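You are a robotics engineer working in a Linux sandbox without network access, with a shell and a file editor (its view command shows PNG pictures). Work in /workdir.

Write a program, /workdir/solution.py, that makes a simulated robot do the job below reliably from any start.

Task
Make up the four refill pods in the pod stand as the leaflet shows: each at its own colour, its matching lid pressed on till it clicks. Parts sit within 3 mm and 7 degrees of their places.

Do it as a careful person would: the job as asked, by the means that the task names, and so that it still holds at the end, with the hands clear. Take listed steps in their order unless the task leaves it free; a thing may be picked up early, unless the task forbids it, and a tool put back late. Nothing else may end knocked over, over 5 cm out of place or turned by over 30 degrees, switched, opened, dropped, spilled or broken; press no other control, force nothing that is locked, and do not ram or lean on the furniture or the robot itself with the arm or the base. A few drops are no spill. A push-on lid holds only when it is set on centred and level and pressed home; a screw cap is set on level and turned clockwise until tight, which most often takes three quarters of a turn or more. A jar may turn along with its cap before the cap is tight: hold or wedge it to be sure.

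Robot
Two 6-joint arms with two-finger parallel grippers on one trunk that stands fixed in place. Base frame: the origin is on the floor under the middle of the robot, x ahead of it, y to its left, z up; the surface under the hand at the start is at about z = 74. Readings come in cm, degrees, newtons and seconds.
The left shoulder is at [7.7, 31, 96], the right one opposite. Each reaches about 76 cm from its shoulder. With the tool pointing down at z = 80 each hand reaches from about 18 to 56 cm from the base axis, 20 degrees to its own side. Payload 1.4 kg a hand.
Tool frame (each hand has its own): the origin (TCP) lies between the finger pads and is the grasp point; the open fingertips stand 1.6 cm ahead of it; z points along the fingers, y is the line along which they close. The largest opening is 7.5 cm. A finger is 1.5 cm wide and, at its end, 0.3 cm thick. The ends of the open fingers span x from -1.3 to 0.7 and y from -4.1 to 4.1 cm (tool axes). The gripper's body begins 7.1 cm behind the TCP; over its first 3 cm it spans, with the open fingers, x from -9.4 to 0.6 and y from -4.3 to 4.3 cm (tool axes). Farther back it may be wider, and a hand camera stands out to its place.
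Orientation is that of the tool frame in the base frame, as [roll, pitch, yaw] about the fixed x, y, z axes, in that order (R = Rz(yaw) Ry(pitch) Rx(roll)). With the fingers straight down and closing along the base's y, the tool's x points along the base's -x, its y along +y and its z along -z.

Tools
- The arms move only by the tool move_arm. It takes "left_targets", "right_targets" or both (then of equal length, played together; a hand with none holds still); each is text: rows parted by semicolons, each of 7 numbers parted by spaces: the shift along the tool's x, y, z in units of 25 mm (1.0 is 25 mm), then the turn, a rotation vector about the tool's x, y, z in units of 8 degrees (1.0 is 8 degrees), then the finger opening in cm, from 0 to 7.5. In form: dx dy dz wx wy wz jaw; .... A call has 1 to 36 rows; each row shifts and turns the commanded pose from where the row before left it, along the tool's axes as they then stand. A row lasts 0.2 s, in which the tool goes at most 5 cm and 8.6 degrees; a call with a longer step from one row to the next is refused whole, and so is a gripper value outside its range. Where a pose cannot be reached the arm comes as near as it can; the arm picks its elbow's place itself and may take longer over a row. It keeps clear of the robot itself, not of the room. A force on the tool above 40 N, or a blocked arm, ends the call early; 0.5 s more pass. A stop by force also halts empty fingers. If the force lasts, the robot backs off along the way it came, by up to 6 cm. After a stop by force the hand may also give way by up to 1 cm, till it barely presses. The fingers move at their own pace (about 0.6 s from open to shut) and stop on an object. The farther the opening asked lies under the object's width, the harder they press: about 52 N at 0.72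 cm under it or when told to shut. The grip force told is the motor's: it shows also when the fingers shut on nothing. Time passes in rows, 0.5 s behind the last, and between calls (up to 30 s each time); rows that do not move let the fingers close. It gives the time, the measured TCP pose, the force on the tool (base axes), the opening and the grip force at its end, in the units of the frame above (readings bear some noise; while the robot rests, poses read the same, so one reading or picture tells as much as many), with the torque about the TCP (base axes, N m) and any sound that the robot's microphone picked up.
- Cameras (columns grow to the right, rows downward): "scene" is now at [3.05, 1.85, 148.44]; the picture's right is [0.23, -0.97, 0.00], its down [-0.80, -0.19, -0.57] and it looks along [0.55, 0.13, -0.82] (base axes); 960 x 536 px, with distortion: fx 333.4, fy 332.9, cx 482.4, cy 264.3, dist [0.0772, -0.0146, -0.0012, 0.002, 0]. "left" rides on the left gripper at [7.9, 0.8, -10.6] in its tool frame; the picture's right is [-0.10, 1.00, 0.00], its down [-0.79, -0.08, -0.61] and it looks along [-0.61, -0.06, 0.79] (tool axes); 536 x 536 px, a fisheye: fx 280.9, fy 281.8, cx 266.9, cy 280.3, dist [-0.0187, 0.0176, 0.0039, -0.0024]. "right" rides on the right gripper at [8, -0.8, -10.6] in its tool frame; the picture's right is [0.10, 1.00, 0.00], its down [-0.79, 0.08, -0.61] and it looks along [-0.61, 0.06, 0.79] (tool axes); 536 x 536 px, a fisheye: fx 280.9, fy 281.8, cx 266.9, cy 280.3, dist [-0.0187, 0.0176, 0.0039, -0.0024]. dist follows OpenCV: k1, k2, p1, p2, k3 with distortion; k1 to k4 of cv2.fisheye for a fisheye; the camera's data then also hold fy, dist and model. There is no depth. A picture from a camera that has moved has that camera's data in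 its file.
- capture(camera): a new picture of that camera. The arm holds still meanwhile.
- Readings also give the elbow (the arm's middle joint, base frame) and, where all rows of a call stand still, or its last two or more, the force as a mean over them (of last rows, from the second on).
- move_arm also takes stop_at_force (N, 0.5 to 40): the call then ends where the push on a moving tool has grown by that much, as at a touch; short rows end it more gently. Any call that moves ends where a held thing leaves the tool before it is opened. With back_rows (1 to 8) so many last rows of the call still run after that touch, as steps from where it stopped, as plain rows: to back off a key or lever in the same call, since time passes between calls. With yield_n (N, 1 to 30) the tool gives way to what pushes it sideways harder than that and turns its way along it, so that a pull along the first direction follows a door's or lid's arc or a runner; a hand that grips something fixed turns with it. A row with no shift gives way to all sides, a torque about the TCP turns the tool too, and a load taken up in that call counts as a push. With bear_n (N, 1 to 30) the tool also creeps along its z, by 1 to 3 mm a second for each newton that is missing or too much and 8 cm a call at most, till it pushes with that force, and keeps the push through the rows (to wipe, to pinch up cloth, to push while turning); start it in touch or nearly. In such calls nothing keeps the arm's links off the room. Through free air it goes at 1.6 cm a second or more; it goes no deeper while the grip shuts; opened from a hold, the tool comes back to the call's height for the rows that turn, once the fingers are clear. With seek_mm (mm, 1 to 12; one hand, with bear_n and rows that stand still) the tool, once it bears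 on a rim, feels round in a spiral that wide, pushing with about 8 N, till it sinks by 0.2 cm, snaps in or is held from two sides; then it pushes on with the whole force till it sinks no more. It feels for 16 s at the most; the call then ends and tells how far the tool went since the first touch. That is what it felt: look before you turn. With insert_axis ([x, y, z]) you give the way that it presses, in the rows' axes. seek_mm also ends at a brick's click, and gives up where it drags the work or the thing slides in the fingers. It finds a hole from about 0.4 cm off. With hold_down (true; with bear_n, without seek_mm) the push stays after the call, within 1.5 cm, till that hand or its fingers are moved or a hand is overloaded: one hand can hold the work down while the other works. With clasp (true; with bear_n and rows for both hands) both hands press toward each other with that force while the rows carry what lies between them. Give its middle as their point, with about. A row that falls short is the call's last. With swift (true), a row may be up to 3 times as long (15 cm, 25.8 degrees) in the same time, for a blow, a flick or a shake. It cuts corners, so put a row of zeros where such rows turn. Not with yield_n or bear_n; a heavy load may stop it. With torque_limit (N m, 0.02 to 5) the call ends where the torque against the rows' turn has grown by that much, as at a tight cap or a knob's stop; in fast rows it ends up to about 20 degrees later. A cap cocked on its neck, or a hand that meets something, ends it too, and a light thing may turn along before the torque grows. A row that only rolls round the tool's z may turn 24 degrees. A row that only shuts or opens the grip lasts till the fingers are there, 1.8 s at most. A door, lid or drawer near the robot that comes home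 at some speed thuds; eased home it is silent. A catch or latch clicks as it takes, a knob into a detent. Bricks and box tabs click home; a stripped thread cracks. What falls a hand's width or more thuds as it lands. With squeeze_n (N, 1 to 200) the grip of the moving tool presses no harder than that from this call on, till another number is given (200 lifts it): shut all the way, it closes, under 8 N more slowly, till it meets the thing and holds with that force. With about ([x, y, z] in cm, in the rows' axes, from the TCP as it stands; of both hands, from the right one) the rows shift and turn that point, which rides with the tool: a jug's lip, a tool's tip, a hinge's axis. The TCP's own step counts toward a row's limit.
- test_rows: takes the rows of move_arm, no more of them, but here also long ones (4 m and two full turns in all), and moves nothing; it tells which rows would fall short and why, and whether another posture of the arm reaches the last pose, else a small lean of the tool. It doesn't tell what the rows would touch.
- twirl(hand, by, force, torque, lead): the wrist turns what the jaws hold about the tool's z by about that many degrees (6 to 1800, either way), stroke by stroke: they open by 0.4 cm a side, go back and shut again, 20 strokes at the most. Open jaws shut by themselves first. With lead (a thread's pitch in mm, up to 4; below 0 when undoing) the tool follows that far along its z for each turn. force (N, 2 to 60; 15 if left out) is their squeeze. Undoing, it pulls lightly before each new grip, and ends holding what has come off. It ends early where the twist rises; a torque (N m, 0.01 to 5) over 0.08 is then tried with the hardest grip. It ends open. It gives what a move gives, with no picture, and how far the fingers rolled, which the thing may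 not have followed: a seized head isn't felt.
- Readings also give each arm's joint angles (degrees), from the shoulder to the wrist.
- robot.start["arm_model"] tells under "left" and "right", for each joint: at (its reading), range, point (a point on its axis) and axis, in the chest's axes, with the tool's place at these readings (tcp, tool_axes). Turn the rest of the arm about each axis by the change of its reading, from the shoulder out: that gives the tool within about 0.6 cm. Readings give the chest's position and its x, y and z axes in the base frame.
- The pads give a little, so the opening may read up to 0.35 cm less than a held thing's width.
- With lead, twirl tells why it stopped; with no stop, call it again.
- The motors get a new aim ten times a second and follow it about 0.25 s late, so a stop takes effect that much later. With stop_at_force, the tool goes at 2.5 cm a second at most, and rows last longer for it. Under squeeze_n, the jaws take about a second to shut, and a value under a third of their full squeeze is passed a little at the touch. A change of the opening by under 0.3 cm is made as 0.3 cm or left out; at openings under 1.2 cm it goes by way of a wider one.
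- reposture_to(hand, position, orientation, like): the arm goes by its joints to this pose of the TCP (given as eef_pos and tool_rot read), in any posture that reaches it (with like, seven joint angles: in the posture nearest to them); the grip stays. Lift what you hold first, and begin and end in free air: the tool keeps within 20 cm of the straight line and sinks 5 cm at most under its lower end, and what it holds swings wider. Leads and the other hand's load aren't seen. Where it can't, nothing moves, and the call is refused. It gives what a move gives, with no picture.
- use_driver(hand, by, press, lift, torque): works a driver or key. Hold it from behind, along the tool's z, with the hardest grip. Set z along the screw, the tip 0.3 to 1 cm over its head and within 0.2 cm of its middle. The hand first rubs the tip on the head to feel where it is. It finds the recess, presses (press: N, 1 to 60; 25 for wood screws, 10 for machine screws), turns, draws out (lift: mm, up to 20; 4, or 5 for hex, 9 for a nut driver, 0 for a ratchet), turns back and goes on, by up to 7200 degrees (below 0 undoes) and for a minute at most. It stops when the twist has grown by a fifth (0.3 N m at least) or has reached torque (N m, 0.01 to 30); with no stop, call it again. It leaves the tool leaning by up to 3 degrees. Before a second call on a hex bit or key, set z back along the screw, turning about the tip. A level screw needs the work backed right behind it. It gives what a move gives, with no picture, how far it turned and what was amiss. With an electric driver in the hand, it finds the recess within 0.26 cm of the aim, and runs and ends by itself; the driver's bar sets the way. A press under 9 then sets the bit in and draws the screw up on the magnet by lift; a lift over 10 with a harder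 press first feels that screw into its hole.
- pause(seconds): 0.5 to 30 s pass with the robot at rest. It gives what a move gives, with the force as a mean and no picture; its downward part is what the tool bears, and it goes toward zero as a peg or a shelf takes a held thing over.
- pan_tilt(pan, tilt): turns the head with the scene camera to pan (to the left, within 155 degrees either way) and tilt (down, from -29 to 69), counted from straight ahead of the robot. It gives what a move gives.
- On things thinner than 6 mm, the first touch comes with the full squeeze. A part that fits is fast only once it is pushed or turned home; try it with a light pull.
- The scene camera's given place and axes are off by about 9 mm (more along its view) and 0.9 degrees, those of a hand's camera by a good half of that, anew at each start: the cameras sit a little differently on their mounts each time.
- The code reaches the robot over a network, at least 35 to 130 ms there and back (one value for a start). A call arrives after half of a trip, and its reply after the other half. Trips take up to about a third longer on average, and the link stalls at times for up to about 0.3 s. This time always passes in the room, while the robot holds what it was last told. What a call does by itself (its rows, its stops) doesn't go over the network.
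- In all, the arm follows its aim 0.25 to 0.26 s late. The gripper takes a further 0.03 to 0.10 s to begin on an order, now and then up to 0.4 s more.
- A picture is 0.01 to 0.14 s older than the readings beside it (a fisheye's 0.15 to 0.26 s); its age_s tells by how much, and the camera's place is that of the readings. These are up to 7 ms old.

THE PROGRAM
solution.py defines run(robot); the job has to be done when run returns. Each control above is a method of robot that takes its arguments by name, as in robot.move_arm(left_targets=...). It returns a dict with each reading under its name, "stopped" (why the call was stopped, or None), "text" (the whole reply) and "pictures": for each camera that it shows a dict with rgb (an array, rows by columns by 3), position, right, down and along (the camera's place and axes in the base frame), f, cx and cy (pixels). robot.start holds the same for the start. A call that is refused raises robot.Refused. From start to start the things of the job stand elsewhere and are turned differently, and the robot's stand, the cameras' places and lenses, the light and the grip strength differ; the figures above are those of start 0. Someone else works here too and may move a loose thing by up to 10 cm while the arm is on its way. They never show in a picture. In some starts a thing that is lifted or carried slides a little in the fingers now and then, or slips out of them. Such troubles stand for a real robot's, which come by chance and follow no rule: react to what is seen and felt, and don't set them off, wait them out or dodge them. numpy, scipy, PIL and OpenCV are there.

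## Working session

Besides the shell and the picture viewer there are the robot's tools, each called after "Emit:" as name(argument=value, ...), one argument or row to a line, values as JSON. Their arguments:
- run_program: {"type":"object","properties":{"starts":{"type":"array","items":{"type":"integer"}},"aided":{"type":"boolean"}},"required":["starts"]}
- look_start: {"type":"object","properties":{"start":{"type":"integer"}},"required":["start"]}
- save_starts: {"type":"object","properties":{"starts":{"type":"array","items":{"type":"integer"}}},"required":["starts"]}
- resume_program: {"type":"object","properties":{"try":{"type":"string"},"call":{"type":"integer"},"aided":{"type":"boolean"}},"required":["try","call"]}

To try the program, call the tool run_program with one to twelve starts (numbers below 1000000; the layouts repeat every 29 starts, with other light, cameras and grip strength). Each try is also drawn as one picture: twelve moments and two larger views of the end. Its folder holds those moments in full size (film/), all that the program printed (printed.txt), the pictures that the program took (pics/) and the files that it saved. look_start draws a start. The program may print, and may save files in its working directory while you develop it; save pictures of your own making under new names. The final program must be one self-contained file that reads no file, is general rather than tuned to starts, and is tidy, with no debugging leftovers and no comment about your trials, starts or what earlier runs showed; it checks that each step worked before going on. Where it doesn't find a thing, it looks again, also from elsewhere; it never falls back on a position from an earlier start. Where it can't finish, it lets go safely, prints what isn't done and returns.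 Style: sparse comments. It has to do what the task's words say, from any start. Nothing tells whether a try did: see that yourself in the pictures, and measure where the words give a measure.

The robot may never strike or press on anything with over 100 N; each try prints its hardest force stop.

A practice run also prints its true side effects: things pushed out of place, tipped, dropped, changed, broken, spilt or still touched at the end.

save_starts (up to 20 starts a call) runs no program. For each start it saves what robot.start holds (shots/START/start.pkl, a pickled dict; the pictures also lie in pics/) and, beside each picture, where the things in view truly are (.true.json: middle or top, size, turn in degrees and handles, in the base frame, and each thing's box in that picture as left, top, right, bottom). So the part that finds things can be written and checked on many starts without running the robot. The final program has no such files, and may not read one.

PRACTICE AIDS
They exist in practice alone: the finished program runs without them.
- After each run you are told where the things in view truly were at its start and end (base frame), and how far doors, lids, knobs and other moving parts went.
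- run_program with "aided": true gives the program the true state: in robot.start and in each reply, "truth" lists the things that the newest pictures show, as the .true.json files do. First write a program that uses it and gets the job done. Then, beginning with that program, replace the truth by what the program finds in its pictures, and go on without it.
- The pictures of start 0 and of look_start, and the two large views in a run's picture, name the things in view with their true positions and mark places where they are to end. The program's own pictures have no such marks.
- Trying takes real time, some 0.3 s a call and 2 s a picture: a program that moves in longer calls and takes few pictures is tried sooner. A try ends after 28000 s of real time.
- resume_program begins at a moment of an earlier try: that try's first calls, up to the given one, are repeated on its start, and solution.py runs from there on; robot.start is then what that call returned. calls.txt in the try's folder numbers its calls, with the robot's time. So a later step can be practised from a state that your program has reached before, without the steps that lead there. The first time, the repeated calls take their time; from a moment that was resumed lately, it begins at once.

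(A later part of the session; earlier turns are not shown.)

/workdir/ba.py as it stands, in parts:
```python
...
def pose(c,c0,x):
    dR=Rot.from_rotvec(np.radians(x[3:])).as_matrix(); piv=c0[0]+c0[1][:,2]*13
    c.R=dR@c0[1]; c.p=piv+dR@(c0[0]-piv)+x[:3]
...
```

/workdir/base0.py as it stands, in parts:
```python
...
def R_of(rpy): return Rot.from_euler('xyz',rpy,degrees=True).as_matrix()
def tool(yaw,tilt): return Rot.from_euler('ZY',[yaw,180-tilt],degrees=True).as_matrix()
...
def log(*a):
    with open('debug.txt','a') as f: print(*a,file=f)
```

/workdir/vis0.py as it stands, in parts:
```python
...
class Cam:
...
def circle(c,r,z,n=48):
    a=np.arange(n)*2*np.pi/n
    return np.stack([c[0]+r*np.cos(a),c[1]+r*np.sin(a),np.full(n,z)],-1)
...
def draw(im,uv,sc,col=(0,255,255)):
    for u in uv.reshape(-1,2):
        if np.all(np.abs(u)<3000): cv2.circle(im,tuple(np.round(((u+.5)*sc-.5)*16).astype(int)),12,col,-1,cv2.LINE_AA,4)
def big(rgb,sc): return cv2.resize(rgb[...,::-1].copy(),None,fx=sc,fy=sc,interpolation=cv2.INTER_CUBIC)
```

View /workdir/tmp/a.png

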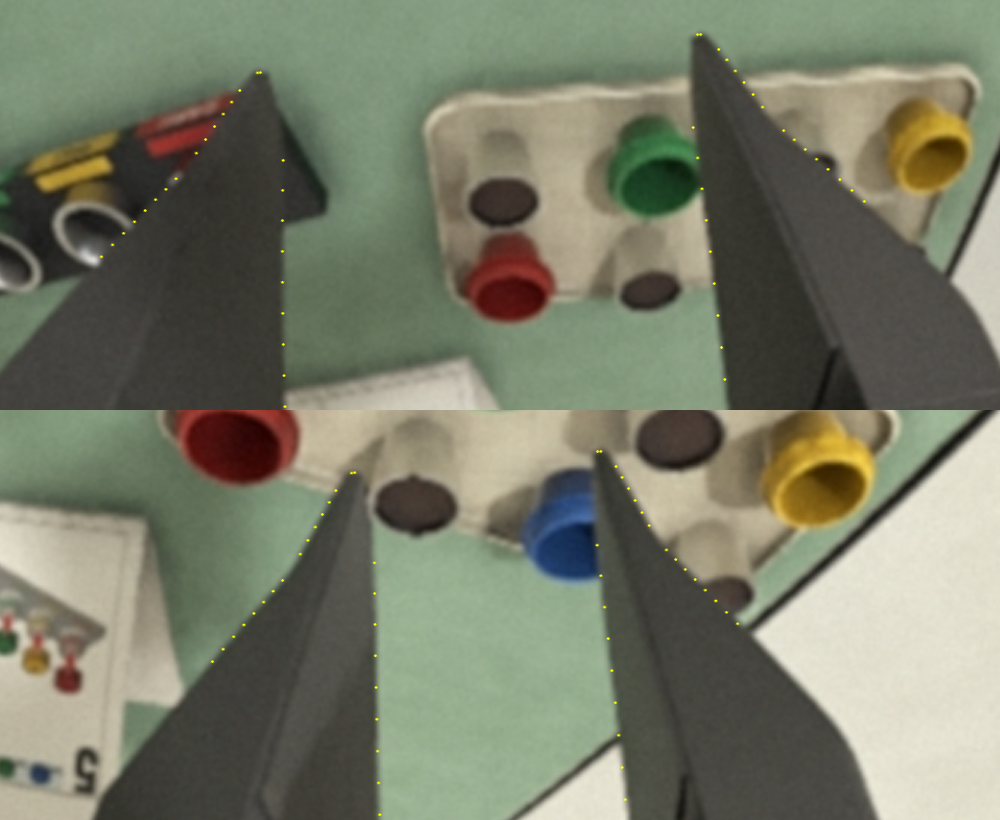

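```bash
cd /workdir; mkdir -p src; cat > src/a_vision.py <<'E'
"""Makes up four refill pods in their stand: cups, then baskets, then discs, then lids.

The hand cameras are matched against edge models of the stand, the parts and the fingers.
That gives the place of each part and also calibrates the arms, whose readings are some degrees off.
Lengths are in cm, in the base frame unless a name says otherwise.
"""
import cv2
import numpy as np
from scipy.linalg import block_diag
from scipy.ndimage import map_coordinates
from scipy.spatial.transform import Rotation

UP = np.array([0.0, 0.0, 1.0])
DEG = np.pi / 180
TABLE_Z = 74.0
TRAY_Z = TABLE_Z + 0.4
COLOURS = ('red', 'yellow', 'green', 'blue')
TINT = {'red': (0.82, -0.41, -0.41), 'yellow': (0.41, 0.41, -0.82), 'green': (-0.47, 0.75, -0.47),
        'blue': (-0.71, 0.0, 0.71), None: (0.0, 0.0, 1.0)}
BRIGHT = np.full(3, 0.58)

# Outlines of the round parts as (radius, height) from the foot up.
PROFILE = {
    'cup': [(1.80, 0.0), (2.05, 2.60), (2.55, 2.62), (2.55, 2.80), (2.30, 2.82), (2.15, 3.50)],
    'basket': [(1.70, 0.0), (1.85, 0.30), (1.85, 3.80)],
    'disc': [(1.55, 0.0), (1.55, 0.20), (0.60, 0.22), (0.60, 1.20)],
    'lid': [(2.51, 0.0), (2.51, 2.15), (2.30, 2.35)],
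    'ring': [(2.58, 1.80), (2.58, 3.60)],
}
MOUTH = {'cup': (1.944, 3.50), 'basket': (1.70, 3.78), 'ring': (2.14, 3.60)}
HOLE_X = 7.8 * np.array([-1.5, -0.5, 0.5, 1.5])
PLATE = [16.0, 4.0, 4.0, 1.8]
LABEL = [2.3, -3.8, -2.8, 1.8]

# Outline of a finger in tool axes, y counted from its pad.
FINGER = np.array([[-4.93, 0.17, -3.5], [-0.77, 0.0, 1.6], [0.58, 0.0, 1.6], [0.58, 0.275, 1.6],
                   [0.66, 0.70, -1.18], [0.77, 1.55, -3.5], [0.9, 2.6, -6.2], [-7.0, 0.2, -6.2]])


def unit(v):
    return v / (np.linalg.norm(v, axis=-1, keepdims=True) + 1e-12)


def turn(rotvec):
    return Rotation.from_rotvec(rotvec).as_matrix()


def turn_of(matrix):
    return Rotation.from_matrix(matrix).as_rotvec()


def heading(angle):
    return np.stack([np.cos(angle), np.sin(angle), np.zeros_like(angle)], -1)


def flat_distance(a, b):
    return float(np.hypot(a[0] - b[0], a[1] - b[1]))


def hits(profile, eye, points, reach):
    """Whether the rays from eye, out to reach times the way to each point, meet a round body."""
    d = points - eye
    dz = np.where(np.abs(d[:, 2]) < 1e-9, 1e-9, d[:, 2])
    out = np.zeros(len(points), bool)
    for (r0, z0), (r1, z1) in zip(profile, profile[1:]):
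        t0, t1 = (z0 - eye[2]) / dz, (z1 - eye[2]) / dz
        lo, hi = np.maximum(np.minimum(t0, t1), 0), np.minimum(np.maximum(t0, t1), reach)
        slope = (r1 - r0) / (z1 - z0)
        r = r0 + slope * (eye[2] - z0)
        a = d[:, 0] ** 2 + d[:, 1] ** 2 - (slope * dz) ** 2
        b = d[:, :2] @ eye[:2] - r * slope * dz
        c = eye[:2] @ eye[:2] - r * r
        for t in (lo, hi, np.clip(-b / np.maximum(a, 1e-9), lo, hi)):
            out |= (lo < hi) & ((a * t + 2 * b) * t + c < 0)
    return out


def edge_rows(points, tangents, outward, channel, tag):
    """Edge samples: point, tangent, outward direction, the colour that falls outward, a tag."""
    n = len(points)
    return np.hstack([points] + [np.broadcast_to(v, (n, 3)) for v in (tangents, outward, channel)]
                     + [np.full((n, 1), tag)])


def circle_rows(radius, z, channel, tag, angles=None):
    if angles is None:
        count = int(14 + 16 * radius)
        angles = (np.arange(count) + 0.5) * 2 * np.pi / count
    out = heading(angles)
    return edge_rows(out * np.reshape(radius, (-1, 1)) + UP * np.reshape(z, (-1, 1)),
                     np.cross(UP, out), out, channel, tag)


def line_rows(a, b, outward, channel, tag, spacing=0.6):
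    a, b = np.array(a, float), np.array(b, float)
    count = max(2, int(np.linalg.norm(b - a) / spacing))
    share = (np.arange(count) + 1) / (count + 1)
    return edge_rows(a + share[:, None] * (b - a), unit(b - a), outward, channel, tag)


def edge_normals(rows, eye):
    normal = unit(np.cross(rows[:, 3:6], rows[:, :3] - eye))
    return normal * np.sign((normal * rows[:, 6:9]).sum(1))[:, None]


def silhouette_rows(profile, eye, channel):
    rows = [circle_rows(r, z, channel, k) for k, (r, z) in enumerate(profile)]
    for k, ((r0, z0), (r1, z1)) in enumerate(zip(profile, profile[1:])):
        share = np.arange(0.15, z1 - z0 - 0.1, 0.25) / (z1 - z0)
        cos = (r0 + (r1 - r0) * (eye[2] - z0) / (z1 - z0)) / (np.hypot(*eye[:2]) + 1e-9)
        if abs(cos) < 0.95 and len(share):
            for side in (-1, 1):
                angles = np.full(len(share), np.arctan2(eye[1], eye[0]) + side * np.arccos(cos))
                rows.append(circle_rows(r0 + share * (r1 - r0), z0 + share * (z1 - z0), channel, 10 + k, angles))
    rows = np.vstack(rows)
    return rows[~hits(profile, eye, rows[:, :3] + 0.012 * edge_normals(rows, eye), 9.0)]


class Body:
    """Something with a pose whose edges can be looked for; slack is the doubt in that pose."""

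    def __init__(self, pos, rot=None):
        self.pos = np.array(pos, float)
        self.rot = np.eye(3) if rot is None else rot
        self.slack = np.array([2.0, 2.0, 0.02, 0.05 * DEG, 0.05 * DEG, 10 * DEG])
        self.pivot = np.zeros(3)
        self.match = 0.0
        self.seen = 0

    def local(self, points):
        return (points - self.pos) @ self.rot

    def world(self, points):
        return np.asarray(points) @ self.rot.T + self.pos

    def shift(self, step):
        centre, rot = self.world(self.pivot), turn(step[3:])
        self.pos = centre + rot @ (self.pos - centre) + step[:3]
        self.rot = rot @ self.rot

    def edges(self, eye):
        rows = self.local_edges(self.local(eye))
        rows[:, :9] = (rows[:, :9].reshape(-1, 3) @ self.rot.T).reshape(-1, 9)
        rows[:, :3] += self.pos
        return rows


class Part(Body):
    def __init__(self, kind, colour, pos):
        super().__init__(pos)
        self.kind, self.colour = kind, colour
        self.radius, self.height = np.max(PROFILE[kind], 0)
        self.pivot = UP * self.height

    def __str__(self):
        return f'{self.colour} {self.kind}' if self.colour else self.kind

    def local_edges(self, eye):
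        rows = []
        if self.kind != 'basket':
            rows.append(silhouette_rows(PROFILE[self.kind], eye, TINT[self.colour]))
        if self.kind in MOUTH and eye[2] > self.height + 1:
            rows.append(circle_rows(*MOUTH[self.kind], -BRIGHT, 20))
        return np.vstack(rows or [np.zeros((0, 13))])

    def hides(self, eye, points):
        return hits(PROFILE[self.kind], self.local(eye), self.local(points), 1.0)


class Stand(Body):
    kind = 'stand'

    def __init__(self, xy, yaw):
        super().__init__([xy[0], xy[1], TABLE_Z], turn(UP * yaw))

    def hole(self, colour):
        return self.world([HOLE_X[COLOURS.index(colour)], 0, PLATE[3]])

    def covers(self, points, margin):
        return (np.abs(self.local(points)[..., :2]) < np.array(PLATE[:2]) + margin).all(-1)

    def local_edges(self, eye):
        x, y0, y1, top = PLATE
        corners = np.array([[-x, -y0, 0], [x, -y0, 0], [x, y1, 0], [-x, y1, 0]])
        rows = []
        for k in range(4):
            a, b = corners[k], corners[(k + 1) % 4]
            out = np.cross(unit(b - a), UP)
            if (eye - a) @ out < -1:
                rows.append(line_rows(a + top * UP, b + top * UP, out, -BRIGHT, k))
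            elif (eye - a) @ out > 1 and k > 0:
                rows.append(line_rows(a, b, out, -BRIGHT, 4 + k))
        half, y0, y1, z = LABEL
        for colour, x in zip(COLOURS, HOLE_X):
            corners = np.array([[x - half, y0, z], [x + half, y0, z], [x + half, y1, z], [x - half, y1, z]])
            for k in range(4):
                a, b = corners[k], corners[(k + 1) % 4]
                rows.append(line_rows(a, b, np.cross(unit(b - a), UP), TINT[colour], 10 + k, 0.4))
            inner = circle_rows(*MOUTH['ring'], -BRIGHT, 20)
            inner = inner[inner[:, 6:9] @ (eye - [x, 0, 0]) > -0.1 * (eye[2] - 3)]
            ring = np.vstack([inner, circle_rows(*PROFILE['ring'][1], BRIGHT, 21)])
            ring[:, 0] += x
            rows.append(ring)
        rows = np.vstack(rows)
        for x in HOLE_X:
            rows = rows[~hits(PROFILE['ring'], eye - [x, 0, 0], rows[:, :3] - [x, 0, -0.03], 1.0)]
        return rows

    def hides(self, eye, points):
        eye, points = self.local(eye), self.local(points)
        return np.any([hits(PROFILE['ring'], eye - [x, 0, 0], points - [x, 0, 0], 1.0) for x in HOLE_X], 0)


class Fingers(Body):
    def __init__(self, opening):
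        super().__init__(np.zeros(3))
        self.opening = opening
        self.slack = np.r_[[0.5] * 3, [0.4 * DEG] * 3]

    def outline(self, side):
        return (FINGER + [0, self.opening / 2, 0]) * [1, side, 1]

    def local_edges(self, eye):
        rows = []
        for side in (-1, 1):
            v = self.outline(side)
            rows += [line_rows(v[0], v[1], [0, -side, 0], -BRIGHT, 0, 0.5),
                     line_rows(v[2], v[3], UP, -BRIGHT, 1),
                     line_rows(v[3], v[4], [0, side, 0], -BRIGHT, 2, 0.35),
                     line_rows(v[4], v[5], [0, side, 0], -BRIGHT, 3, 0.3)]
        return np.vstack(rows)


class View(Body):
    """A hand camera's picture, colour-balanced so that the table's brightness is 1."""

    def __init__(self, picture, pos, rot, tcp, cov):
        super().__init__(pos, rot)
        self.pivot, self.cov = self.local(tcp), cov
        self.focal = np.array([picture['f'], picture['fy']])
        self.centre = np.array([picture['cx'], picture['cy']])
        self.dist = np.r_[np.array(picture['dist'])[::-1], 1.0]
        rgb = picture['rgb'].astype(np.float32)
        self.size = np.array(rgb.shape[1::-1])
        wrist = rgb[-45:-5, int(self.centre[0]) - 25:int(self.centre[0]) + 25].mean((0, 1))
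        rgb = cv2.GaussianBlur(rgb * wrist.mean() / wrist, (0, 0), 0.6)
        logs = np.log(cv2.GaussianBlur(rgb, (0, 0), 0.8) + 3)
        red, blue = logs[..., 0] - logs[..., 1], logs[..., 2] - logs[..., 1]
        greenish = (np.abs(red + 0.2) < 0.11) & (np.abs(blue + 0.16) < 0.11)
        self.rgb = rgb / np.median(rgb[greenish].mean(1) if greenish.sum() > 2000 else rgb)
        light = self.rgb.mean(2)
        self.layers = {
            'red': (red > 0.45) & (blue > -0.5),
            'yellow': (blue < -0.6) & (red > -0.05) & (red < 0.6),
            'green': (red < -0.4) & (blue < -0.22),
            'blue': (blue > 0.3) & (red < 0),
            'table': greenish & (light > 0.4),
            'dark': (light < 0.62) & (red > -0.14) & (red < 0.4) & (np.abs(blue) < 0.3),
            'white': (light > 0.72) & (np.abs(red) < 0.09) & (blue > -0.085),
        }
        self.free = np.zeros(light.shape, np.uint8)
        cv2.circle(self.free, tuple(self.centre.astype(int)), int(1.08 * self.focal[0]), 1, -1)
        self.free[:4] = self.free[-4:] = self.free[:, :4] = self.free[:, -4:] = 0
        self.occluders = []

    def project(self, points):
        x = self.local(points)
        radius = np.hypot(x[..., 0], x[..., 1]) + 1e-12
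        angle = np.minimum(np.arctan2(radius, x[..., 2]), 1.4)
        return x[..., :2] * (angle * np.polyval(self.dist, angle ** 2) / radius)[..., None] * self.focal + self.centre

    def mask_gripper(self, tcp, tool, opening):
        mask = np.zeros_like(self.free)
        bar = np.array([[0.9, y, -5.9] for y in (-9, -4, 0, 4, 9)] + [[4, y, -11.5] for y in (9, 4, 0, -4, -9)])
        for outline in (Fingers(opening).outline(-1), Fingers(opening).outline(1), bar):
            dense = np.vstack([np.linspace(a, b, 6) for a, b in zip(outline, np.roll(outline, -1, 0))])
            cv2.fillPoly(mask, [np.round(self.project(dense @ tool.T + tcp)).astype(np.int32)], 1)
        self.free[cv2.dilate(mask, np.ones((7, 7), np.uint8)) > 0] = 0

    def sample(self, image, uv):
        col, row = np.moveaxis(np.clip(np.round(uv), 0, self.size - 1).astype(int), -1, 0)
        return image[row, col]

    def visible(self, points, skip=None):
        ok = self.sample(self.free, self.project(points)) > 0
        for other in self.occluders:
            if other is not skip and ok.any():
                ok[ok] = ~other.hides(self.pos, points[ok])
        return ok

    def expected_edges(self, body):
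        """The body's edges in sight: rows, 3-D normals, pixels, pixel normals, pixels per cm."""
        rows = body.edges(self.pos)
        normal = edge_normals(rows, self.pos)
        margin = normal * np.linalg.norm(rows[:, :3] - self.pos, axis=1, keepdims=True) * 2 / self.focal[0]
        ok = self.visible(rows[:, :3] + margin + 0.03 * UP, body) & self.visible(rows[:, :3] - margin + 0.03 * UP, body)
        rows, normal = rows[ok], normal[ok]
        uv = self.project(rows[:, :3])
        across = unit((self.project(rows[:, :3] + 0.01 * rows[:, 3:6]) - uv)[:, ::-1] * [1, -1])
        scale = ((self.project(rows[:, :3] + 0.01 * normal) - uv) * across).sum(1) * 100
        return rows, normal, uv, across * np.sign(scale)[:, None], np.abs(scale)

    def measure(self, body, reach):
        """For each edge sample: point, gradient, miss in pixels, whether an edge was found, tag."""
        rows, normal, uv, across, scale = self.expected_edges(body)
        steps = np.arange(-reach - 1, reach + 1.01, 0.5)
        at = uv[:, None] + steps[:, None] * across[:, None]
        level = sum(rows[:, 9 + c, None] * map_coordinates(self.rgb[..., c], [at[..., 1], at[..., 0]], order=1,
                                                           mode='nearest') for c in range(3))
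        fall = level[:, :-2] - level[:, 2:]
        a, b, c = fall[:, :-2], fall[:, 1:-1], fall[:, 2:]
        peaks = np.where((b >= a) & (b >= c), b, 0) * np.exp(-0.5 * (steps[2:-2] / reach) ** 2)
        index = np.arange(len(rows)), peaks.argmax(1)
        miss = steps[2:-2][index[1]] + 0.25 * (a - c)[index] / np.minimum((a - 2 * b + c)[index], -1e-6)
        return rows[:, :3], normal * scale[:, None], miss, peaks[index] > 0.03, rows[:, 12]

    def fit(self, bodies, reaches=(4, 2.5, 1.5, 1.5), camera=True):
        """Moves the bodies, and the camera, until the model's edges lie on the picture's."""
        everything = [self] + list(bodies)
        prior = block_diag(np.linalg.inv(self.cov) if camera else 1e12 * np.eye(6),
                           *[np.diag(body.slack ** -2.0) for body in bodies])
        total = np.zeros(len(prior))
        for reach in reaches:
            blocks, misses = [], []
            for k, body in enumerate(bodies, 1):
                points, gradient, miss, found, _ = self.measure(body, reach)
                body.seen = len(points)
                body.match = np.mean(found & (np.abs(miss) < 0.9)) if len(points) else 0.0
                points, gradient = points[found], gradient[found]
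                block = np.zeros((len(points), len(prior)))
                for slot, sign in ((0, -1), (k, 1)):
                    lever = points - everything[slot].world(everything[slot].pivot)
                    block[:, 6 * slot:6 * slot + 6] = sign * np.hstack([gradient, np.cross(lever, gradient)])
                blocks.append(block)
                misses.append(miss[found])
            jac, miss = np.vstack(blocks), np.concatenate(misses)
            step = np.zeros(len(prior))
            for width in (reach, 0.5 * reach, 0.3 * reach, 0.3 * reach):
                weighted = jac.T * (0.4 * reach) ** -2 / (1 + ((jac @ step - miss) / width) ** 2)
                info = weighted @ jac + prior
                step = np.linalg.solve(info, weighted @ miss - prior @ total)
            total += step
            for body, part in zip(everything, step.reshape(-1, 6)):
                body.shift(part)
        return np.linalg.inv(info)[:6, :6]

    def slide(self, body, offsets):
        """Shifts the body by that offset which puts its edges on the strongest matching ones."""
        rows, _, _, across, _ = self.expected_edges(body)
        rows, across = rows[::1 + len(rows) // 160], across[::1 + len(rows) // 160]
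        smooth = cv2.GaussianBlur(self.rgb, (0, 0), 1.2)
        uv = self.project(rows[:, :3] + offsets[:, None])
        fall = ((self.sample(smooth, uv - 1.5 * across) - self.sample(smooth, uv + 1.5 * across)) * rows[:, 9:12]).sum(2)
        body.pos = body.pos + offsets[(np.tanh(fall / 0.12) * self.sample(self.free, uv)).sum(1).argmax()]
E
cat > geo.py <<'E'
import sys,pickle,copy,numpy as np
sys.path.insert(0,'src')
import a_vision as V
from a_vision import *
from vis0 import Cam,draw,big
from ba import pose
from base0 import R_of
np.set_printoptions(suppress=True,precision=3,linewidth=150)
G,X=pickle.load(open('tmp/ba2.pkl','rb'))
def cupcol(T):
    return
def mount(st,h):
    c=Cam(st['pictures'][h]); Rt=R_of(st[h+'_tool_rot']); p=Rt.T@(c.p-st[h+'_eef_pos']); R=Rt.T@c.R
    v=View(st['pictures'][h],p,R,np.zeros(3),np.eye(6)); f=Fingers(7.5); g=np.arange(-1.4,1.41,.12)
    v.slide(f,np.stack(np.meshgrid(g,g,g),-1).reshape(-1,3)); v.fit([f],(4,3,2,1.5,1.5),camera=False)
    return f.local(p),f.rot.T@R,f.match
def bodies(T):
    out=[];k={'pod cup':0,'pod lid':0}
    for t in T:
        n=t['name']
        if n=='pod stand': out.append(Stand(t['centre'],t['yaw']*DEG)); continue
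        col=None
        if n in k: col=COLOURS[k[n]]; k[n]+=1
        out.append(Part({'pod cup':'cup','pod lid':'lid','coffee basket':'basket','spreader disc':'disc'}[n],col,[*t['centre'][:2],t['foot_top_z'][0]]))
    return out
def load():
    out=[];logs={}
    for d,i,x in X+[('runs/005_start1',i,np.array([.1,-.1,.35,0,-1.3,.5])) for i in(30,31,32,33,35,36,38)]+[('runs/006_start1',i,np.array(x)) for i,x in((4,[-.6,.8,.8,.3,-2.9,2.2]),(5,[-.6,.8,.8,.3,-2.9,2.2]),(6,[-.6,.8,.8,.3,-2.9,2.2]),(7,[-.3,.1,.9,-1,-3,2.2]),(8,[.1,0,.4,0,-1.5,.4]),(9,[.1,0,.4,0,-1.5,.4]))]:
        if d not in logs:
            L=pickle.load(open(d+'/log.pkl','rb')); logs[d]=L; L['m']={h:mount(L['start'],h) for h in('left','right')}
        L=logs[d]; e=L['log'][i]; c=Cam(e['pic']); pose(c,(c.p.copy(),c.R.copy()),x); mp,mR,_=L['m'][e['cam']]
        Rt=c.R@mR.T; tcp=c.p-Rt@mp
        v=View(e['pic'],c.p,c.R,tcp,np.diag([1,1,1,.05,.05,.05])**2); v.mask_gripper(tcp,Rt,e['read'][e['cam']+'_grip_width']); v.raw=e['pic']['rgb']; v.name=(d,i)
        B=bodies(L['start']['truth']); v.occluders=B
        v.B=[b for b in B if np.linalg.norm(b.pos-v.pos)<(34 if b.kind=='stand' else 27)]
        for b in v.B: b.slack=np.array([.04,.04,.002,1e-4,1e-4,.3*DEG])
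        out.append(v)
    return out
def show(v,B,sc=3,reach=2):
    im=big(v.raw,sc); im[cv2.resize(v.free,None,fx=sc,fy=sc,interpolation=0)==0]//=2
    for b in B:
        P,g,m,f,t=v.measure(b,reach); uv=v.project(P); ok=f&(np.abs(m)<.9)
        draw(im,uv[ok],sc,(0,255,255)); draw(im,uv[~ok],sc,(255,0,255))
    return im
if __name__=='__main__':
    Vs=load(); ims=[]
    for v in Vs:
        if v.name in [('runs/005_start1',k) for k in(6,14,20,32)]:
            v.fit(v.B); ims.append(show(v,v.B,2)[120:620,140:940])
    cv2.imwrite('tmp/a.png',np.vstack([np.hstack(ims[i:i+2]) for i in(0,2)]))
E
time python3 geo.py
```

```text
real	0m9.010s
user	0m7.160s
sys	0m1.579s
```

View /workdir/tmp/a.png

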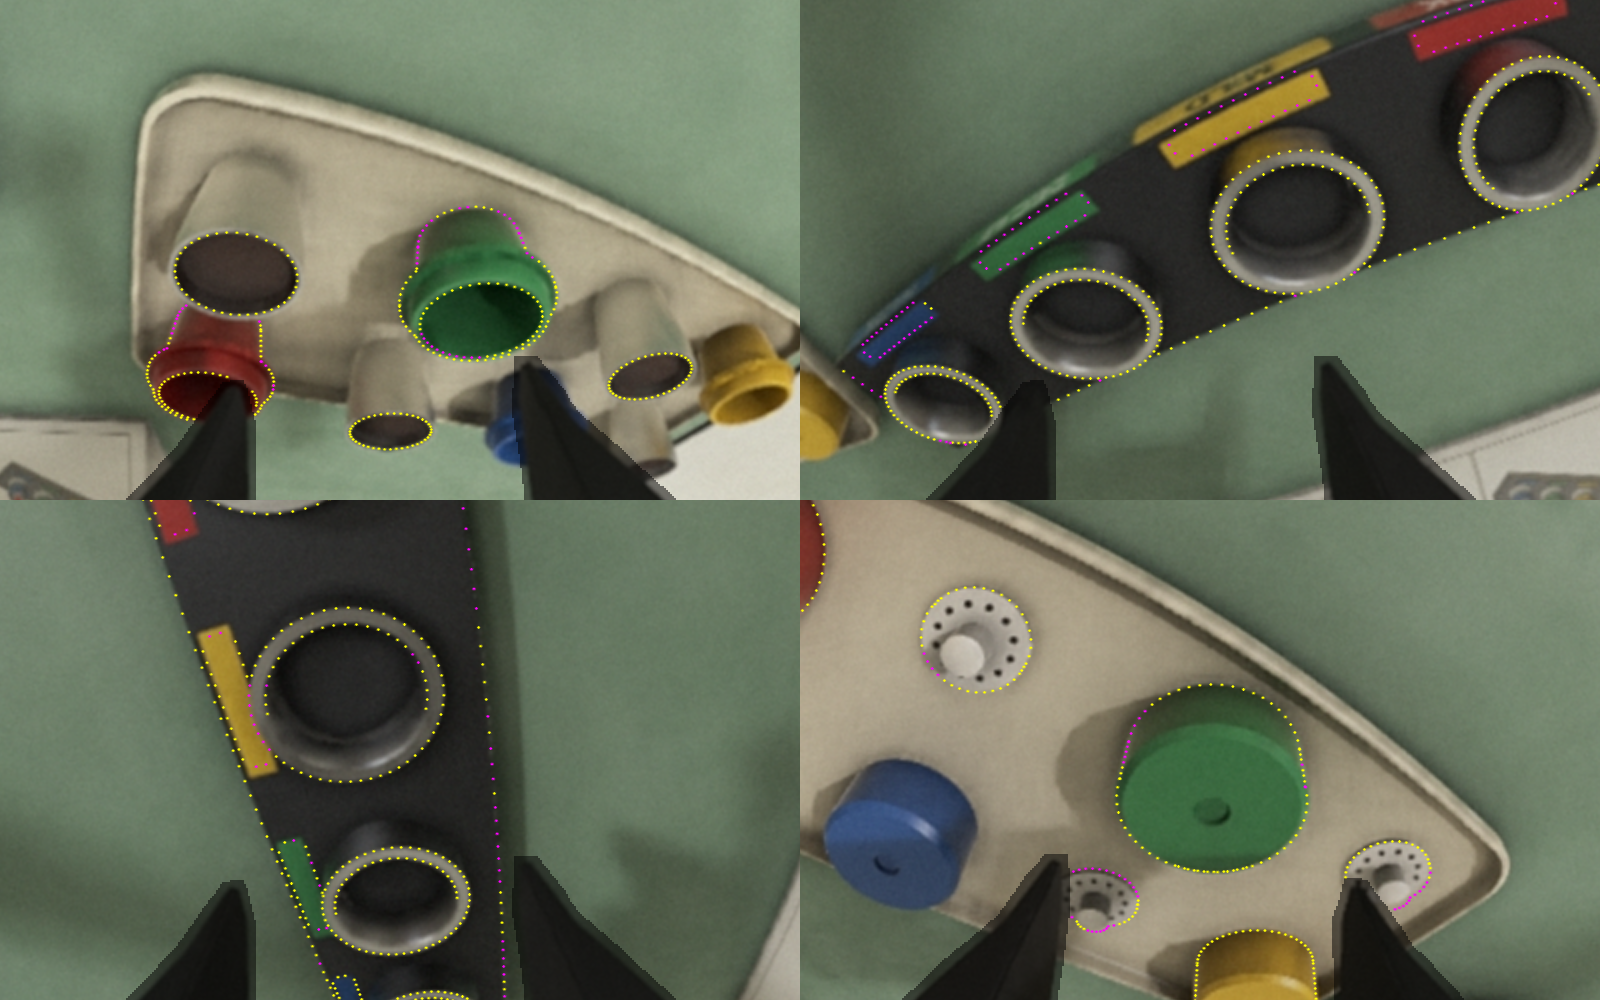

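```bash
cd /workdir; cat > geo2.py <<'E'
from geo import *
from collections import defaultdict
def geoba(Vs,reach,fixed=()):
    keys={};recs=[]
    for v in Vs:
        v.fit(v.B,(reach,2,1.5)); n=6*(1+len(v.B)); Js=[];ms=[];Gs=[]
        for k,b in enumerate(v.B,1):
            rows=v.expected_edges(b)[0]; P,g,m,f,t=v.measure(b,reach); J=np.zeros((len(P),n))
            J[:,:6]=-np.hstack([g,np.cross(P-v.world(v.pivot),g)]); J[:,6*k:6*k+6]=np.hstack([g,np.cross(P-b.world(b.pivot),g)])
            for i in np.nonzero(f)[0]:
                key=(b.kind,int(t[i])); j=keys.setdefault(key,len(keys)); Gs.append((j,g[i]@rows[i,6:9],g[i]@b.rot[:,2]))
            Js.append(J[f]);ms.append(m[f])
        recs.append((np.vstack(Js),np.concatenate(ms),np.array(Gs),block_diag(np.linalg.inv(v.cov),*[np.diag(b.slack**-2.) for b in v.B])))
    ng=2*len(keys); sig=np.full(ng,.15)
    for k,j in keys.items():
        if k in fixed: sig[2*j+1]=1e-4
        if k[0]!='stand' and 10<=k[1]<20: sig[2*j+1]=1e-4
    g=np.zeros(ng); xs=[np.zeros(r[0].shape[1]) for r in recs]
    for width in(reach,1.5,.8,.5,.5,.5):
        H=np.diag(sig**-2.);b=np.zeros(ng);keep=[];res=defaultdict(list)
        for (J,m,Gs,pr),x in zip(recs,xs):
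            Jg=np.zeros((len(m),ng));i=np.arange(len(m));j=Gs[:,0].astype(int);Jg[i,2*j]=Gs[:,1];Jg[i,2*j+1]=Gs[:,2]
            r=J@x+Jg@g-m;W=1/.4**2/(1+(r/width)**2);A=(J.T*W)@J+pr;B=(J.T*W)@Jg;a=(J.T*W)@m
            for jj,rr in zip(j,r):res[jj].append(rr)
            H+=(Jg.T*W)@Jg-B.T@np.linalg.solve(A,B);b+=(Jg.T*W)@m-B.T@np.linalg.solve(A,a);keep.append((A,B,a))
        g=np.linalg.solve(H,b);xs=[np.linalg.solve(A,a-B@g) for A,B,a in keep]
    sd=np.sqrt(np.diag(np.linalg.inv(H)))
    for k,j in sorted(keys.items()): print(f'{k[0]:6} {k[1]:2} n={len(res[j]):5} dr {g[2*j]:+.3f}({sd[2*j]:.3f}) dz {g[2*j+1]:+.3f}({sd[2*j+1]:.3f}) mad {np.median(np.abs(res[j])):.2f}')
FIX=[('stand',21),('cup',20),('lid',0)]
if __name__=='__main__':
    geoba(load(),float(sys.argv[1]),FIX)
E
time python3 geo2.py 5
```

```text
Traceback (most recent call last):
  File "/workdir/geo2.py", line 31, in <module>
    geoba(load(),float(sys.argv[1]),FIX)
    ~~~~~^^^^^^^^^^^^^^^^^^^^^^^^^^^^^^^
  File "/workdir/geo2.py", line 6, in geoba
    v.fit(v.B,(reach,2,1.5)); n=6*(1+len(v.B)); Js=[];ms=[];Gs=[]
    ~~~~~^^^^^^^^^^^^^^^^^^^
  File "/workdir/src/a_vision.py", line 336, in fit
    jac, miss = np.vstack(blocks), np.concatenate(misses)
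                ~~~~~~~~~^^^^^^^^
ValueError: need at least one array to concatenate

real	0m8.025s
user	0m6.609s
sys	0m1.308s
```

```bash
cd /workdir; sed -i 's/^        out.append(v)$/        if v.B: out.append(v)/' geo.py; time python3 geo2.py 5
```

```text
basket 20 n= 1834 dr +0.013(0.001) dz +0.003(0.005) mad 0.15
cup     0 n=  519 dr -0.098(0.004) dz +0.024(0.006) mad 0.24
cup     2 n=  585 dr -0.043(0.003) dz -0.121(0.005) mad 0.30
cup     3 n=  589 dr -0.023(0.002) dz -0.006(0.005) mad 0.16
cup     5 n=  899 dr +0.018(0.003) dz -0.022(0.003) mad 0.17
cup    10 n=  342 dr -0.028(0.003) dz +0.000(0.000) mad 0.59
cup    14 n=    6 dr +0.038(0.015) dz +0.000(0.000) mad 0.23
cup    20 n= 1875 dr +0.011(0.001) dz +0.000(0.000) mad 0.16
disc    0 n=  686 dr -0.004(0.002) dz +0.187(0.010) mad 0.14
disc    1 n=  630 dr +0.003(0.002) dz -0.015(0.010) mad 0.18
disc    3 n=  206 dr -0.038(0.006) dz -0.069(0.011) mad 0.18
disc   12 n=    3 dr +0.017(0.027) dz +0.000(0.000) mad 0.28
lid     0 n=  607 dr +0.001(0.003) dz -0.000(0.000) mad 0.16
lid     1 n=  588 dr +0.021(0.003) dz -0.003(0.007) mad 0.22
lid     2 n=  310 dr +0.053(0.012) dz -0.005(0.010) mad 0.11
lid    10 n=  391 dr -0.010(0.002) dz +0.000(0.000) mad 0.34
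stand   0 n=  369 dr -0.046(0.006) dz +0.128(0.009) mad 0.18
stand   1 n=  154 dr -0.099(0.013) dz +0.147(0.014) mad 0.17
stand   2 n=  479 dr -0.092(0.006) dz +0.135(0.008) mad 0.16
stand   3 n=  140 dr -0.055(0.011) dz +0.110(0.017) mad 0.13
stand   6 n=  333 dr +0.001(0.007) dz +0.514(0.016) mad 0.17
stand   7 n=   37 dr -0.305(0.012) dz -0.209(0.040) mad 0.15
stand  10 n=  690 dr -0.076(0.002) dz +0.251(0.004) mad 0.16
stand  11 n=  114 dr +0.219(0.003) dz +0.245(0.007) mad 0.16
stand  12 n=  532 dr +0.006(0.002) dz +0.260(0.004) mad 0.19
stand  13 n=  116 dr +0.223(0.004) dz +0.247(0.007) mad 0.19
stand  20 n= 1881 dr +0.030(0.001) dz +0.016(0.002) mad 0.18
stand  21 n= 3856 dr -0.016(0.001) dz -0.000(0.000) mad 0.16
real	0m27.531s
user	0m28.938s
sys	0m1.102s
```

```bash
cd /workdir; python3 - <<'E'
import re
s=open('src/a_vision.py').read()
a=s.index("PROFILE = {"); b=s.index("# Outline of a finger")
s=s[:a]+'''PROFILE = {
    'cup': [(1.70, 0.0), (2.08, 2.48), (2.51, 2.50), (2.53, 2.80), (2.30, 2.82), (2.17, 3.48)],
    'basket': [(1.70, 0.0), (1.85, 0.30), (1.85, 3.80)],
    'disc': [(1.55, 0.17), (1.55, 0.19), (0.57, 0.20), (0.57, 1.15)],
    'lid': [(2.51, 0.0), (2.53, 2.15), (2.35, 2.345)],
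    'ring': [(2.565, 2.0), (2.565, 3.6)],
}
MOUTH = {'cup': (1.955, 3.5), 'basket': (1.713, 3.785), 'ring': (2.165, 3.61)}
HOLE_X = 7.8 * np.array([-1.5, -0.5, 0.5, 1.5])
PLATE = (15.92, 3.93, 0.5, 1.93)  # half length, half width, heights of the lower and upper edge
LABEL = (2.52, -3.72, -2.79, 2.05)  # half length, from y, to y, height

'''+s[b:]
s=s.replace("""        x, y0, y1, top = PLATE
        corners = np.array([[-x, -y0, 0], [x, -y0, 0], [x, y1, 0], [-x, y1, 0]])""","""        x, y, low, top = PLATE
        corners = np.array([[-x, -y, 0], [x, -y, 0], [x, y, 0], [-x, y, 0]])""")
s=s.replace("rows.append(line_rows(a, b, out, -BRIGHT, 4 + k))","rows.append(line_rows(a + low * UP, b + low * UP, out, -BRIGHT, 4 + k))")
s=s.replace("self.pivot, self.cov = self.local(tcp), cov","self.pivot, self.cov = self.local(tcp), cov\n        self.moved, self.moved_cov = np.zeros(6), cov")
s=s.replace("""        total = np.zeros(len(prior))
        for reach""","""        total = np.zeros(len(prior))
        total[:6] = self.moved * camera
        for reach""")
s=s.replace("""        return np.linalg.inv(info)[:6, :6]
""","""        if camera:
            self.moved, self.moved_cov = total[:6], np.linalg.inv(info)[:6, :6]
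""")
s=s.replace("""        rows, _, _, across, _ = self.expected_edges(body)
        rows, across =""","""        rows, _, _, across, _ = self.expected_edges(body)
        if not len(rows):
            return
        rows, across =""")
s=s.replace("""def turn(rotvec):
    return Rotation.from_rotvec(rotvec).as_matrix()""","""def turn(rotvec):
    return cv2.Rodrigues(np.array(rotvec, float))[0]""")
s=s.replace("""def hits(profile""","""def lattice(span, cell, dims=2):
    steps = np.arange(-round(span / cell), round(span / cell) + 1) * cell
    return np.stack(np.meshgrid(steps, steps, steps if dims == 3 else [0.0], indexing='ij'), -1).reshape(-1, 3)


def hits(profile""")
s+='''
    def top_view(self, centre, z, span, cell):
        """A level grid at height z, its pixels, and which of them the picture shows."""
        points = lattice(span, cell) + [centre[0], centre[1], z]
        points = points.reshape(2 * round(span / cell) + 1, -1, 3)
        uv = self.project(points)
        known = self.sample(self.free, uv) * (np.linalg.norm(points - self.pos, axis=2) < 48)
        return points, uv, known.astype(np.float32)

    def find_parts(self, kind, colour, centre, span, stand=None):
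        """The upright parts of a kind within span of a place, the best match first."""
        layer, height, radius = {'cup': (colour, 2.6, 2.0), 'lid': (colour, 1.4, 2.2),
                                 'basket': ('dark', 3.8, 1.5), 'disc': ('white', 0.3, 1.4)}[kind]
        cell = 0.2
        points, uv, known = self.top_view(centre, TRAY_Z + height, span + 3, cell)
        field = self.sample(self.layers[layer], uv) * known
        distance = np.linalg.norm(lattice(3.6, cell), axis=1).reshape(37, 37)

        def mean(kernel):
            kernel = (kernel / kernel.sum()).astype(np.float32)
            return cv2.filter2D(field, -1, kernel) / np.maximum(cv2.filter2D(known, -1, kernel), 0.6)

        score = mean(distance < radius) - 0.7 * mean(np.abs(distance - radius - 1.0) < 0.4)
        score[np.linalg.norm(points[..., :2] - centre[:2], axis=2) > span] = 0
        if stand is not None:
            score[stand.covers(points, 0.5)] = 0
        found = []
        for _ in range(10):
            peak = points[np.unravel_index(score.argmax(), score.shape)]
            if score.max() < 0.3:
                break
            score[np.linalg.norm(points - peak, axis=2) < radius + 1.2] = 0
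            part = self.match_part(kind, colour, peak)
            if part is not None and all(flat_distance(part.pos, other.pos) > 2 for other in found):
                found.append(part)
        return sorted(found, key=lambda part: -part.match)

    def match_part(self, kind, colour, near):
        part = Part(kind, colour, [near[0], near[1], TRAY_Z - 0.05])
        part.slack = np.array([1.0, 1.0, 0.3, 1e-4, 1e-4, 1e-4])
        self.slide(part, lattice(1.2 if colour else 0.6, 0.1))
        self.fit([part], (2.5, 1.5, 1.5), camera=False)
        return part if part.seen > 18 and part.match > 0.1 and abs(part.pos[2] - TABLE_Z - 0.2) < 1.2 else None

    def find_stand(self, centre, span):
        """Where the stand may be, by its dark plate: a place and a direction, give or take half a turn."""
        cell = 0.5
        points, uv, known = self.top_view(centre, TABLE_Z + 1.5, span + 18, cell)
        field = (self.sample(self.layers['dark'], uv) * 1.0 - self.sample(self.layers['table'], uv)) * known
        window = lattice(18, cell).reshape(73, 73, 3)
        best = (-np.inf,)
        for yaw in np.arange(0, 180, 4) * DEG:
            beyond = (np.abs(window @ turn(UP * yaw))[..., :2] - PLATE[:2]).max(2)
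            inside, around = beyond < -0.3, np.abs(beyond - 1.6) < 0.8
            score = cv2.filter2D(field, -1, inside / inside.sum() - 0.7 * around / around.sum(),
                                 borderType=cv2.BORDER_CONSTANT)[36:-36, 36:-36]
            index = np.unravel_index(score.argmax(), score.shape)
            if score[index] > best[0]:
                best = score[index], points[36:-36, 36:-36][index], yaw
        return best[1:]
'''
open('src/a_vision.py','w').write(s)
E
python3 geo2.py 2 | awk '{print $1,$2,$(NF-4),$(NF-2),$NF}' | paste - - 
cat > tmp/det.py <<'E'
import sys; sys.path.insert(0,'.')
from geo import *
import time,json
from collections import defaultdict
S=defaultdict(list); t0=time.time()
for v in load():
    v.fit(v.B); B=v.occluders; v.occluders=[]
    c=v.pos+v.rot[:,2]*12
    for kind,cols in(('cup',COLOURS),('lid',COLOURS),('basket',[None]),('disc',[None])):
        for col in cols:
            F=v.find_parts(kind,col,c,25,B[0])
            for p in F:
                tr=[b for b in B if b.kind==kind and b.colour==col and flat_distance(b.pos,p.pos)<1]
                d=np.linalg.norm(p.pos-v.pos)
                if kind=='lid' and col=='blue' and p.pos[1]<0: continue
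                S[kind,bool(tr),d<22].append((p.match,*(p.pos-tr[0].pos if tr else [0,0,0])))
            v.occluders=[]
            for b in B:
                if b.kind==kind and b.colour==col and np.linalg.norm(b.pos-v.pos)<30 and v.visible(b.world(circle_rows(b.radius,b.height/2,UP,0)[:,:3])).mean()>.95:
                    S[kind,'recall',True].append((any(flat_distance(b.pos,p.pos)<1 for p in F),0,0,0))
print(time.time()-t0)
for k,a in sorted(S.items(),key=str):
    a=np.array(a,float); print(k,len(a),np.percentile(a[:,0],[0,10,50,90,100]) if k[1]!='recall' else a[:,0].mean(),a[:,1:].mean(0) if k[1] is True else '',a[:,1:].std(0) if k[1] is True else '')
E
python3 tmp/det.py
```

```text
basket 20 -0.001(0.001) +0.002(0.005) 0.14	cup 0 -0.001(0.004) +0.030(0.006) 0.22
cup 2 -0.019(0.003) -0.037(0.006) 0.24	cup 3 -0.003(0.002) -0.016(0.005) 0.15
cup 5 -0.003(0.003) -0.001(0.003) 0.17	cup 10 +0.006(0.003) -0.000(0.000) 0.42
cup 12 -0.003(0.003) +0.000(0.000) 0.12	cup 14 +0.019(0.016) +0.000(0.000) 0.15
cup 20 -0.001(0.001) -0.000(0.000) 0.16	disc 0 +0.001(0.002) +0.028(0.009) 0.13
disc 1 +0.001(0.002) +0.010(0.010) 0.15	disc 3 +0.001(0.006) -0.018(0.011) 0.17
disc 12 +0.061(0.032) +0.000(0.000) 0.42	lid 0 +0.008(0.004) -0.000(0.000) 0.16
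lid 1 +0.008(0.003) -0.030(0.007) 0.22	lid 2 +0.001(0.010) +0.003(0.009) 0.11
lid 10 -0.019(0.002) +0.000(0.000) 0.29	stand 0 +0.023(0.006) -0.003(0.008) 0.17
stand 1 -0.029(0.013) +0.030(0.013) 0.17	stand 2 -0.020(0.006) +0.002(0.008) 0.16
stand 3 +0.025(0.011) -0.022(0.017) 0.11	stand 6 +0.081(0.006) +0.019(0.015) 0.15
stand 7 +0.157(0.016) +0.436(0.046) 0.60	stand 10 +0.005(0.002) -0.003(0.003) 0.16
stand 11 +0.001(0.003) -0.007(0.006) 0.16	stand 12 -0.003(0.002) +0.003(0.003) 0.16
stand 13 +0.005(0.003) -0.021(0.007) 0.19	stand 20 +0.005(0.001) +0.005(0.002) 0.19
stand 21 -0.000(0.001) +0.000(0.000) 0.15	
110.18580508232117
('basket', 'recall', True) 45 0.8  
('basket', False, np.False_) 105 [0.122 0.22  0.35  0.537 0.634]  
('basket', False, np.True_) 55 [0.115 0.171 0.268 0.39  0.444]  
('basket', True, np.False_) 34 [0.927 0.983 1.    1.    1.   ] [ 0.102  0.034 -0.053] [0.145 0.13  0.121]
('basket', True, np.True_) 19 [0.854 0.946 1.    1.    1.   ] [-0.018  0.004  0.044] [0.054 0.033 0.083]
('cup', 'recall', True) 46 0.9782608695652174  
('cup', False, np.False_) 104 [0.103 0.137 0.23  0.412 0.667]  
('cup', False, np.True_) 57 [0.107 0.118 0.185 0.329 0.603]  
('cup', True, np.False_) 47 [0.222 0.702 0.864 0.964 1.   ] [ 0.148  0.102 -0.031] [0.237 0.149 0.1  ]
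('cup', True, np.True_) 23 [0.744 0.776 0.895 0.967 0.98 ] [ 0.006  0.004 -0.008] [0.013 0.012 0.014]
('disc', 'recall', True) 31 0.1935483870967742  
('disc', False, np.False_) 314 [0.102 0.181 0.315 0.455 0.821]  
('disc', False, np.True_) 113 [0.111 0.157 0.271 0.39  0.596]  
('disc', True, np.False_) 8 [0.714 0.794 0.89  0.92  0.933] [ 0.071 -0.134 -0.171] [0.064 0.208 0.066]
('disc', True, np.True_) 3 [0.897 0.906 0.941 0.967 0.974] [-0.038  0.006  0.081] [0.018 0.035 0.034]
('lid', 'recall', True) 22 1.0  
('lid', False, np.False_) 88 [0.107 0.159 0.407 0.583 0.685]  
('lid', False, np.True_) 21 [0.104 0.182 0.47  0.589 0.722]  
('lid', True, np.False_) 33 [0.26  0.733 0.961 1.    1.   ] [-0.007 -0.133 -0.054] [0.182 0.227 0.118]
('lid', True, np.True_) 15 [0.667 0.733 0.854 0.988 1.   ] [-0.006 -0.007  0.006] [0.014 0.018 0.023]
```

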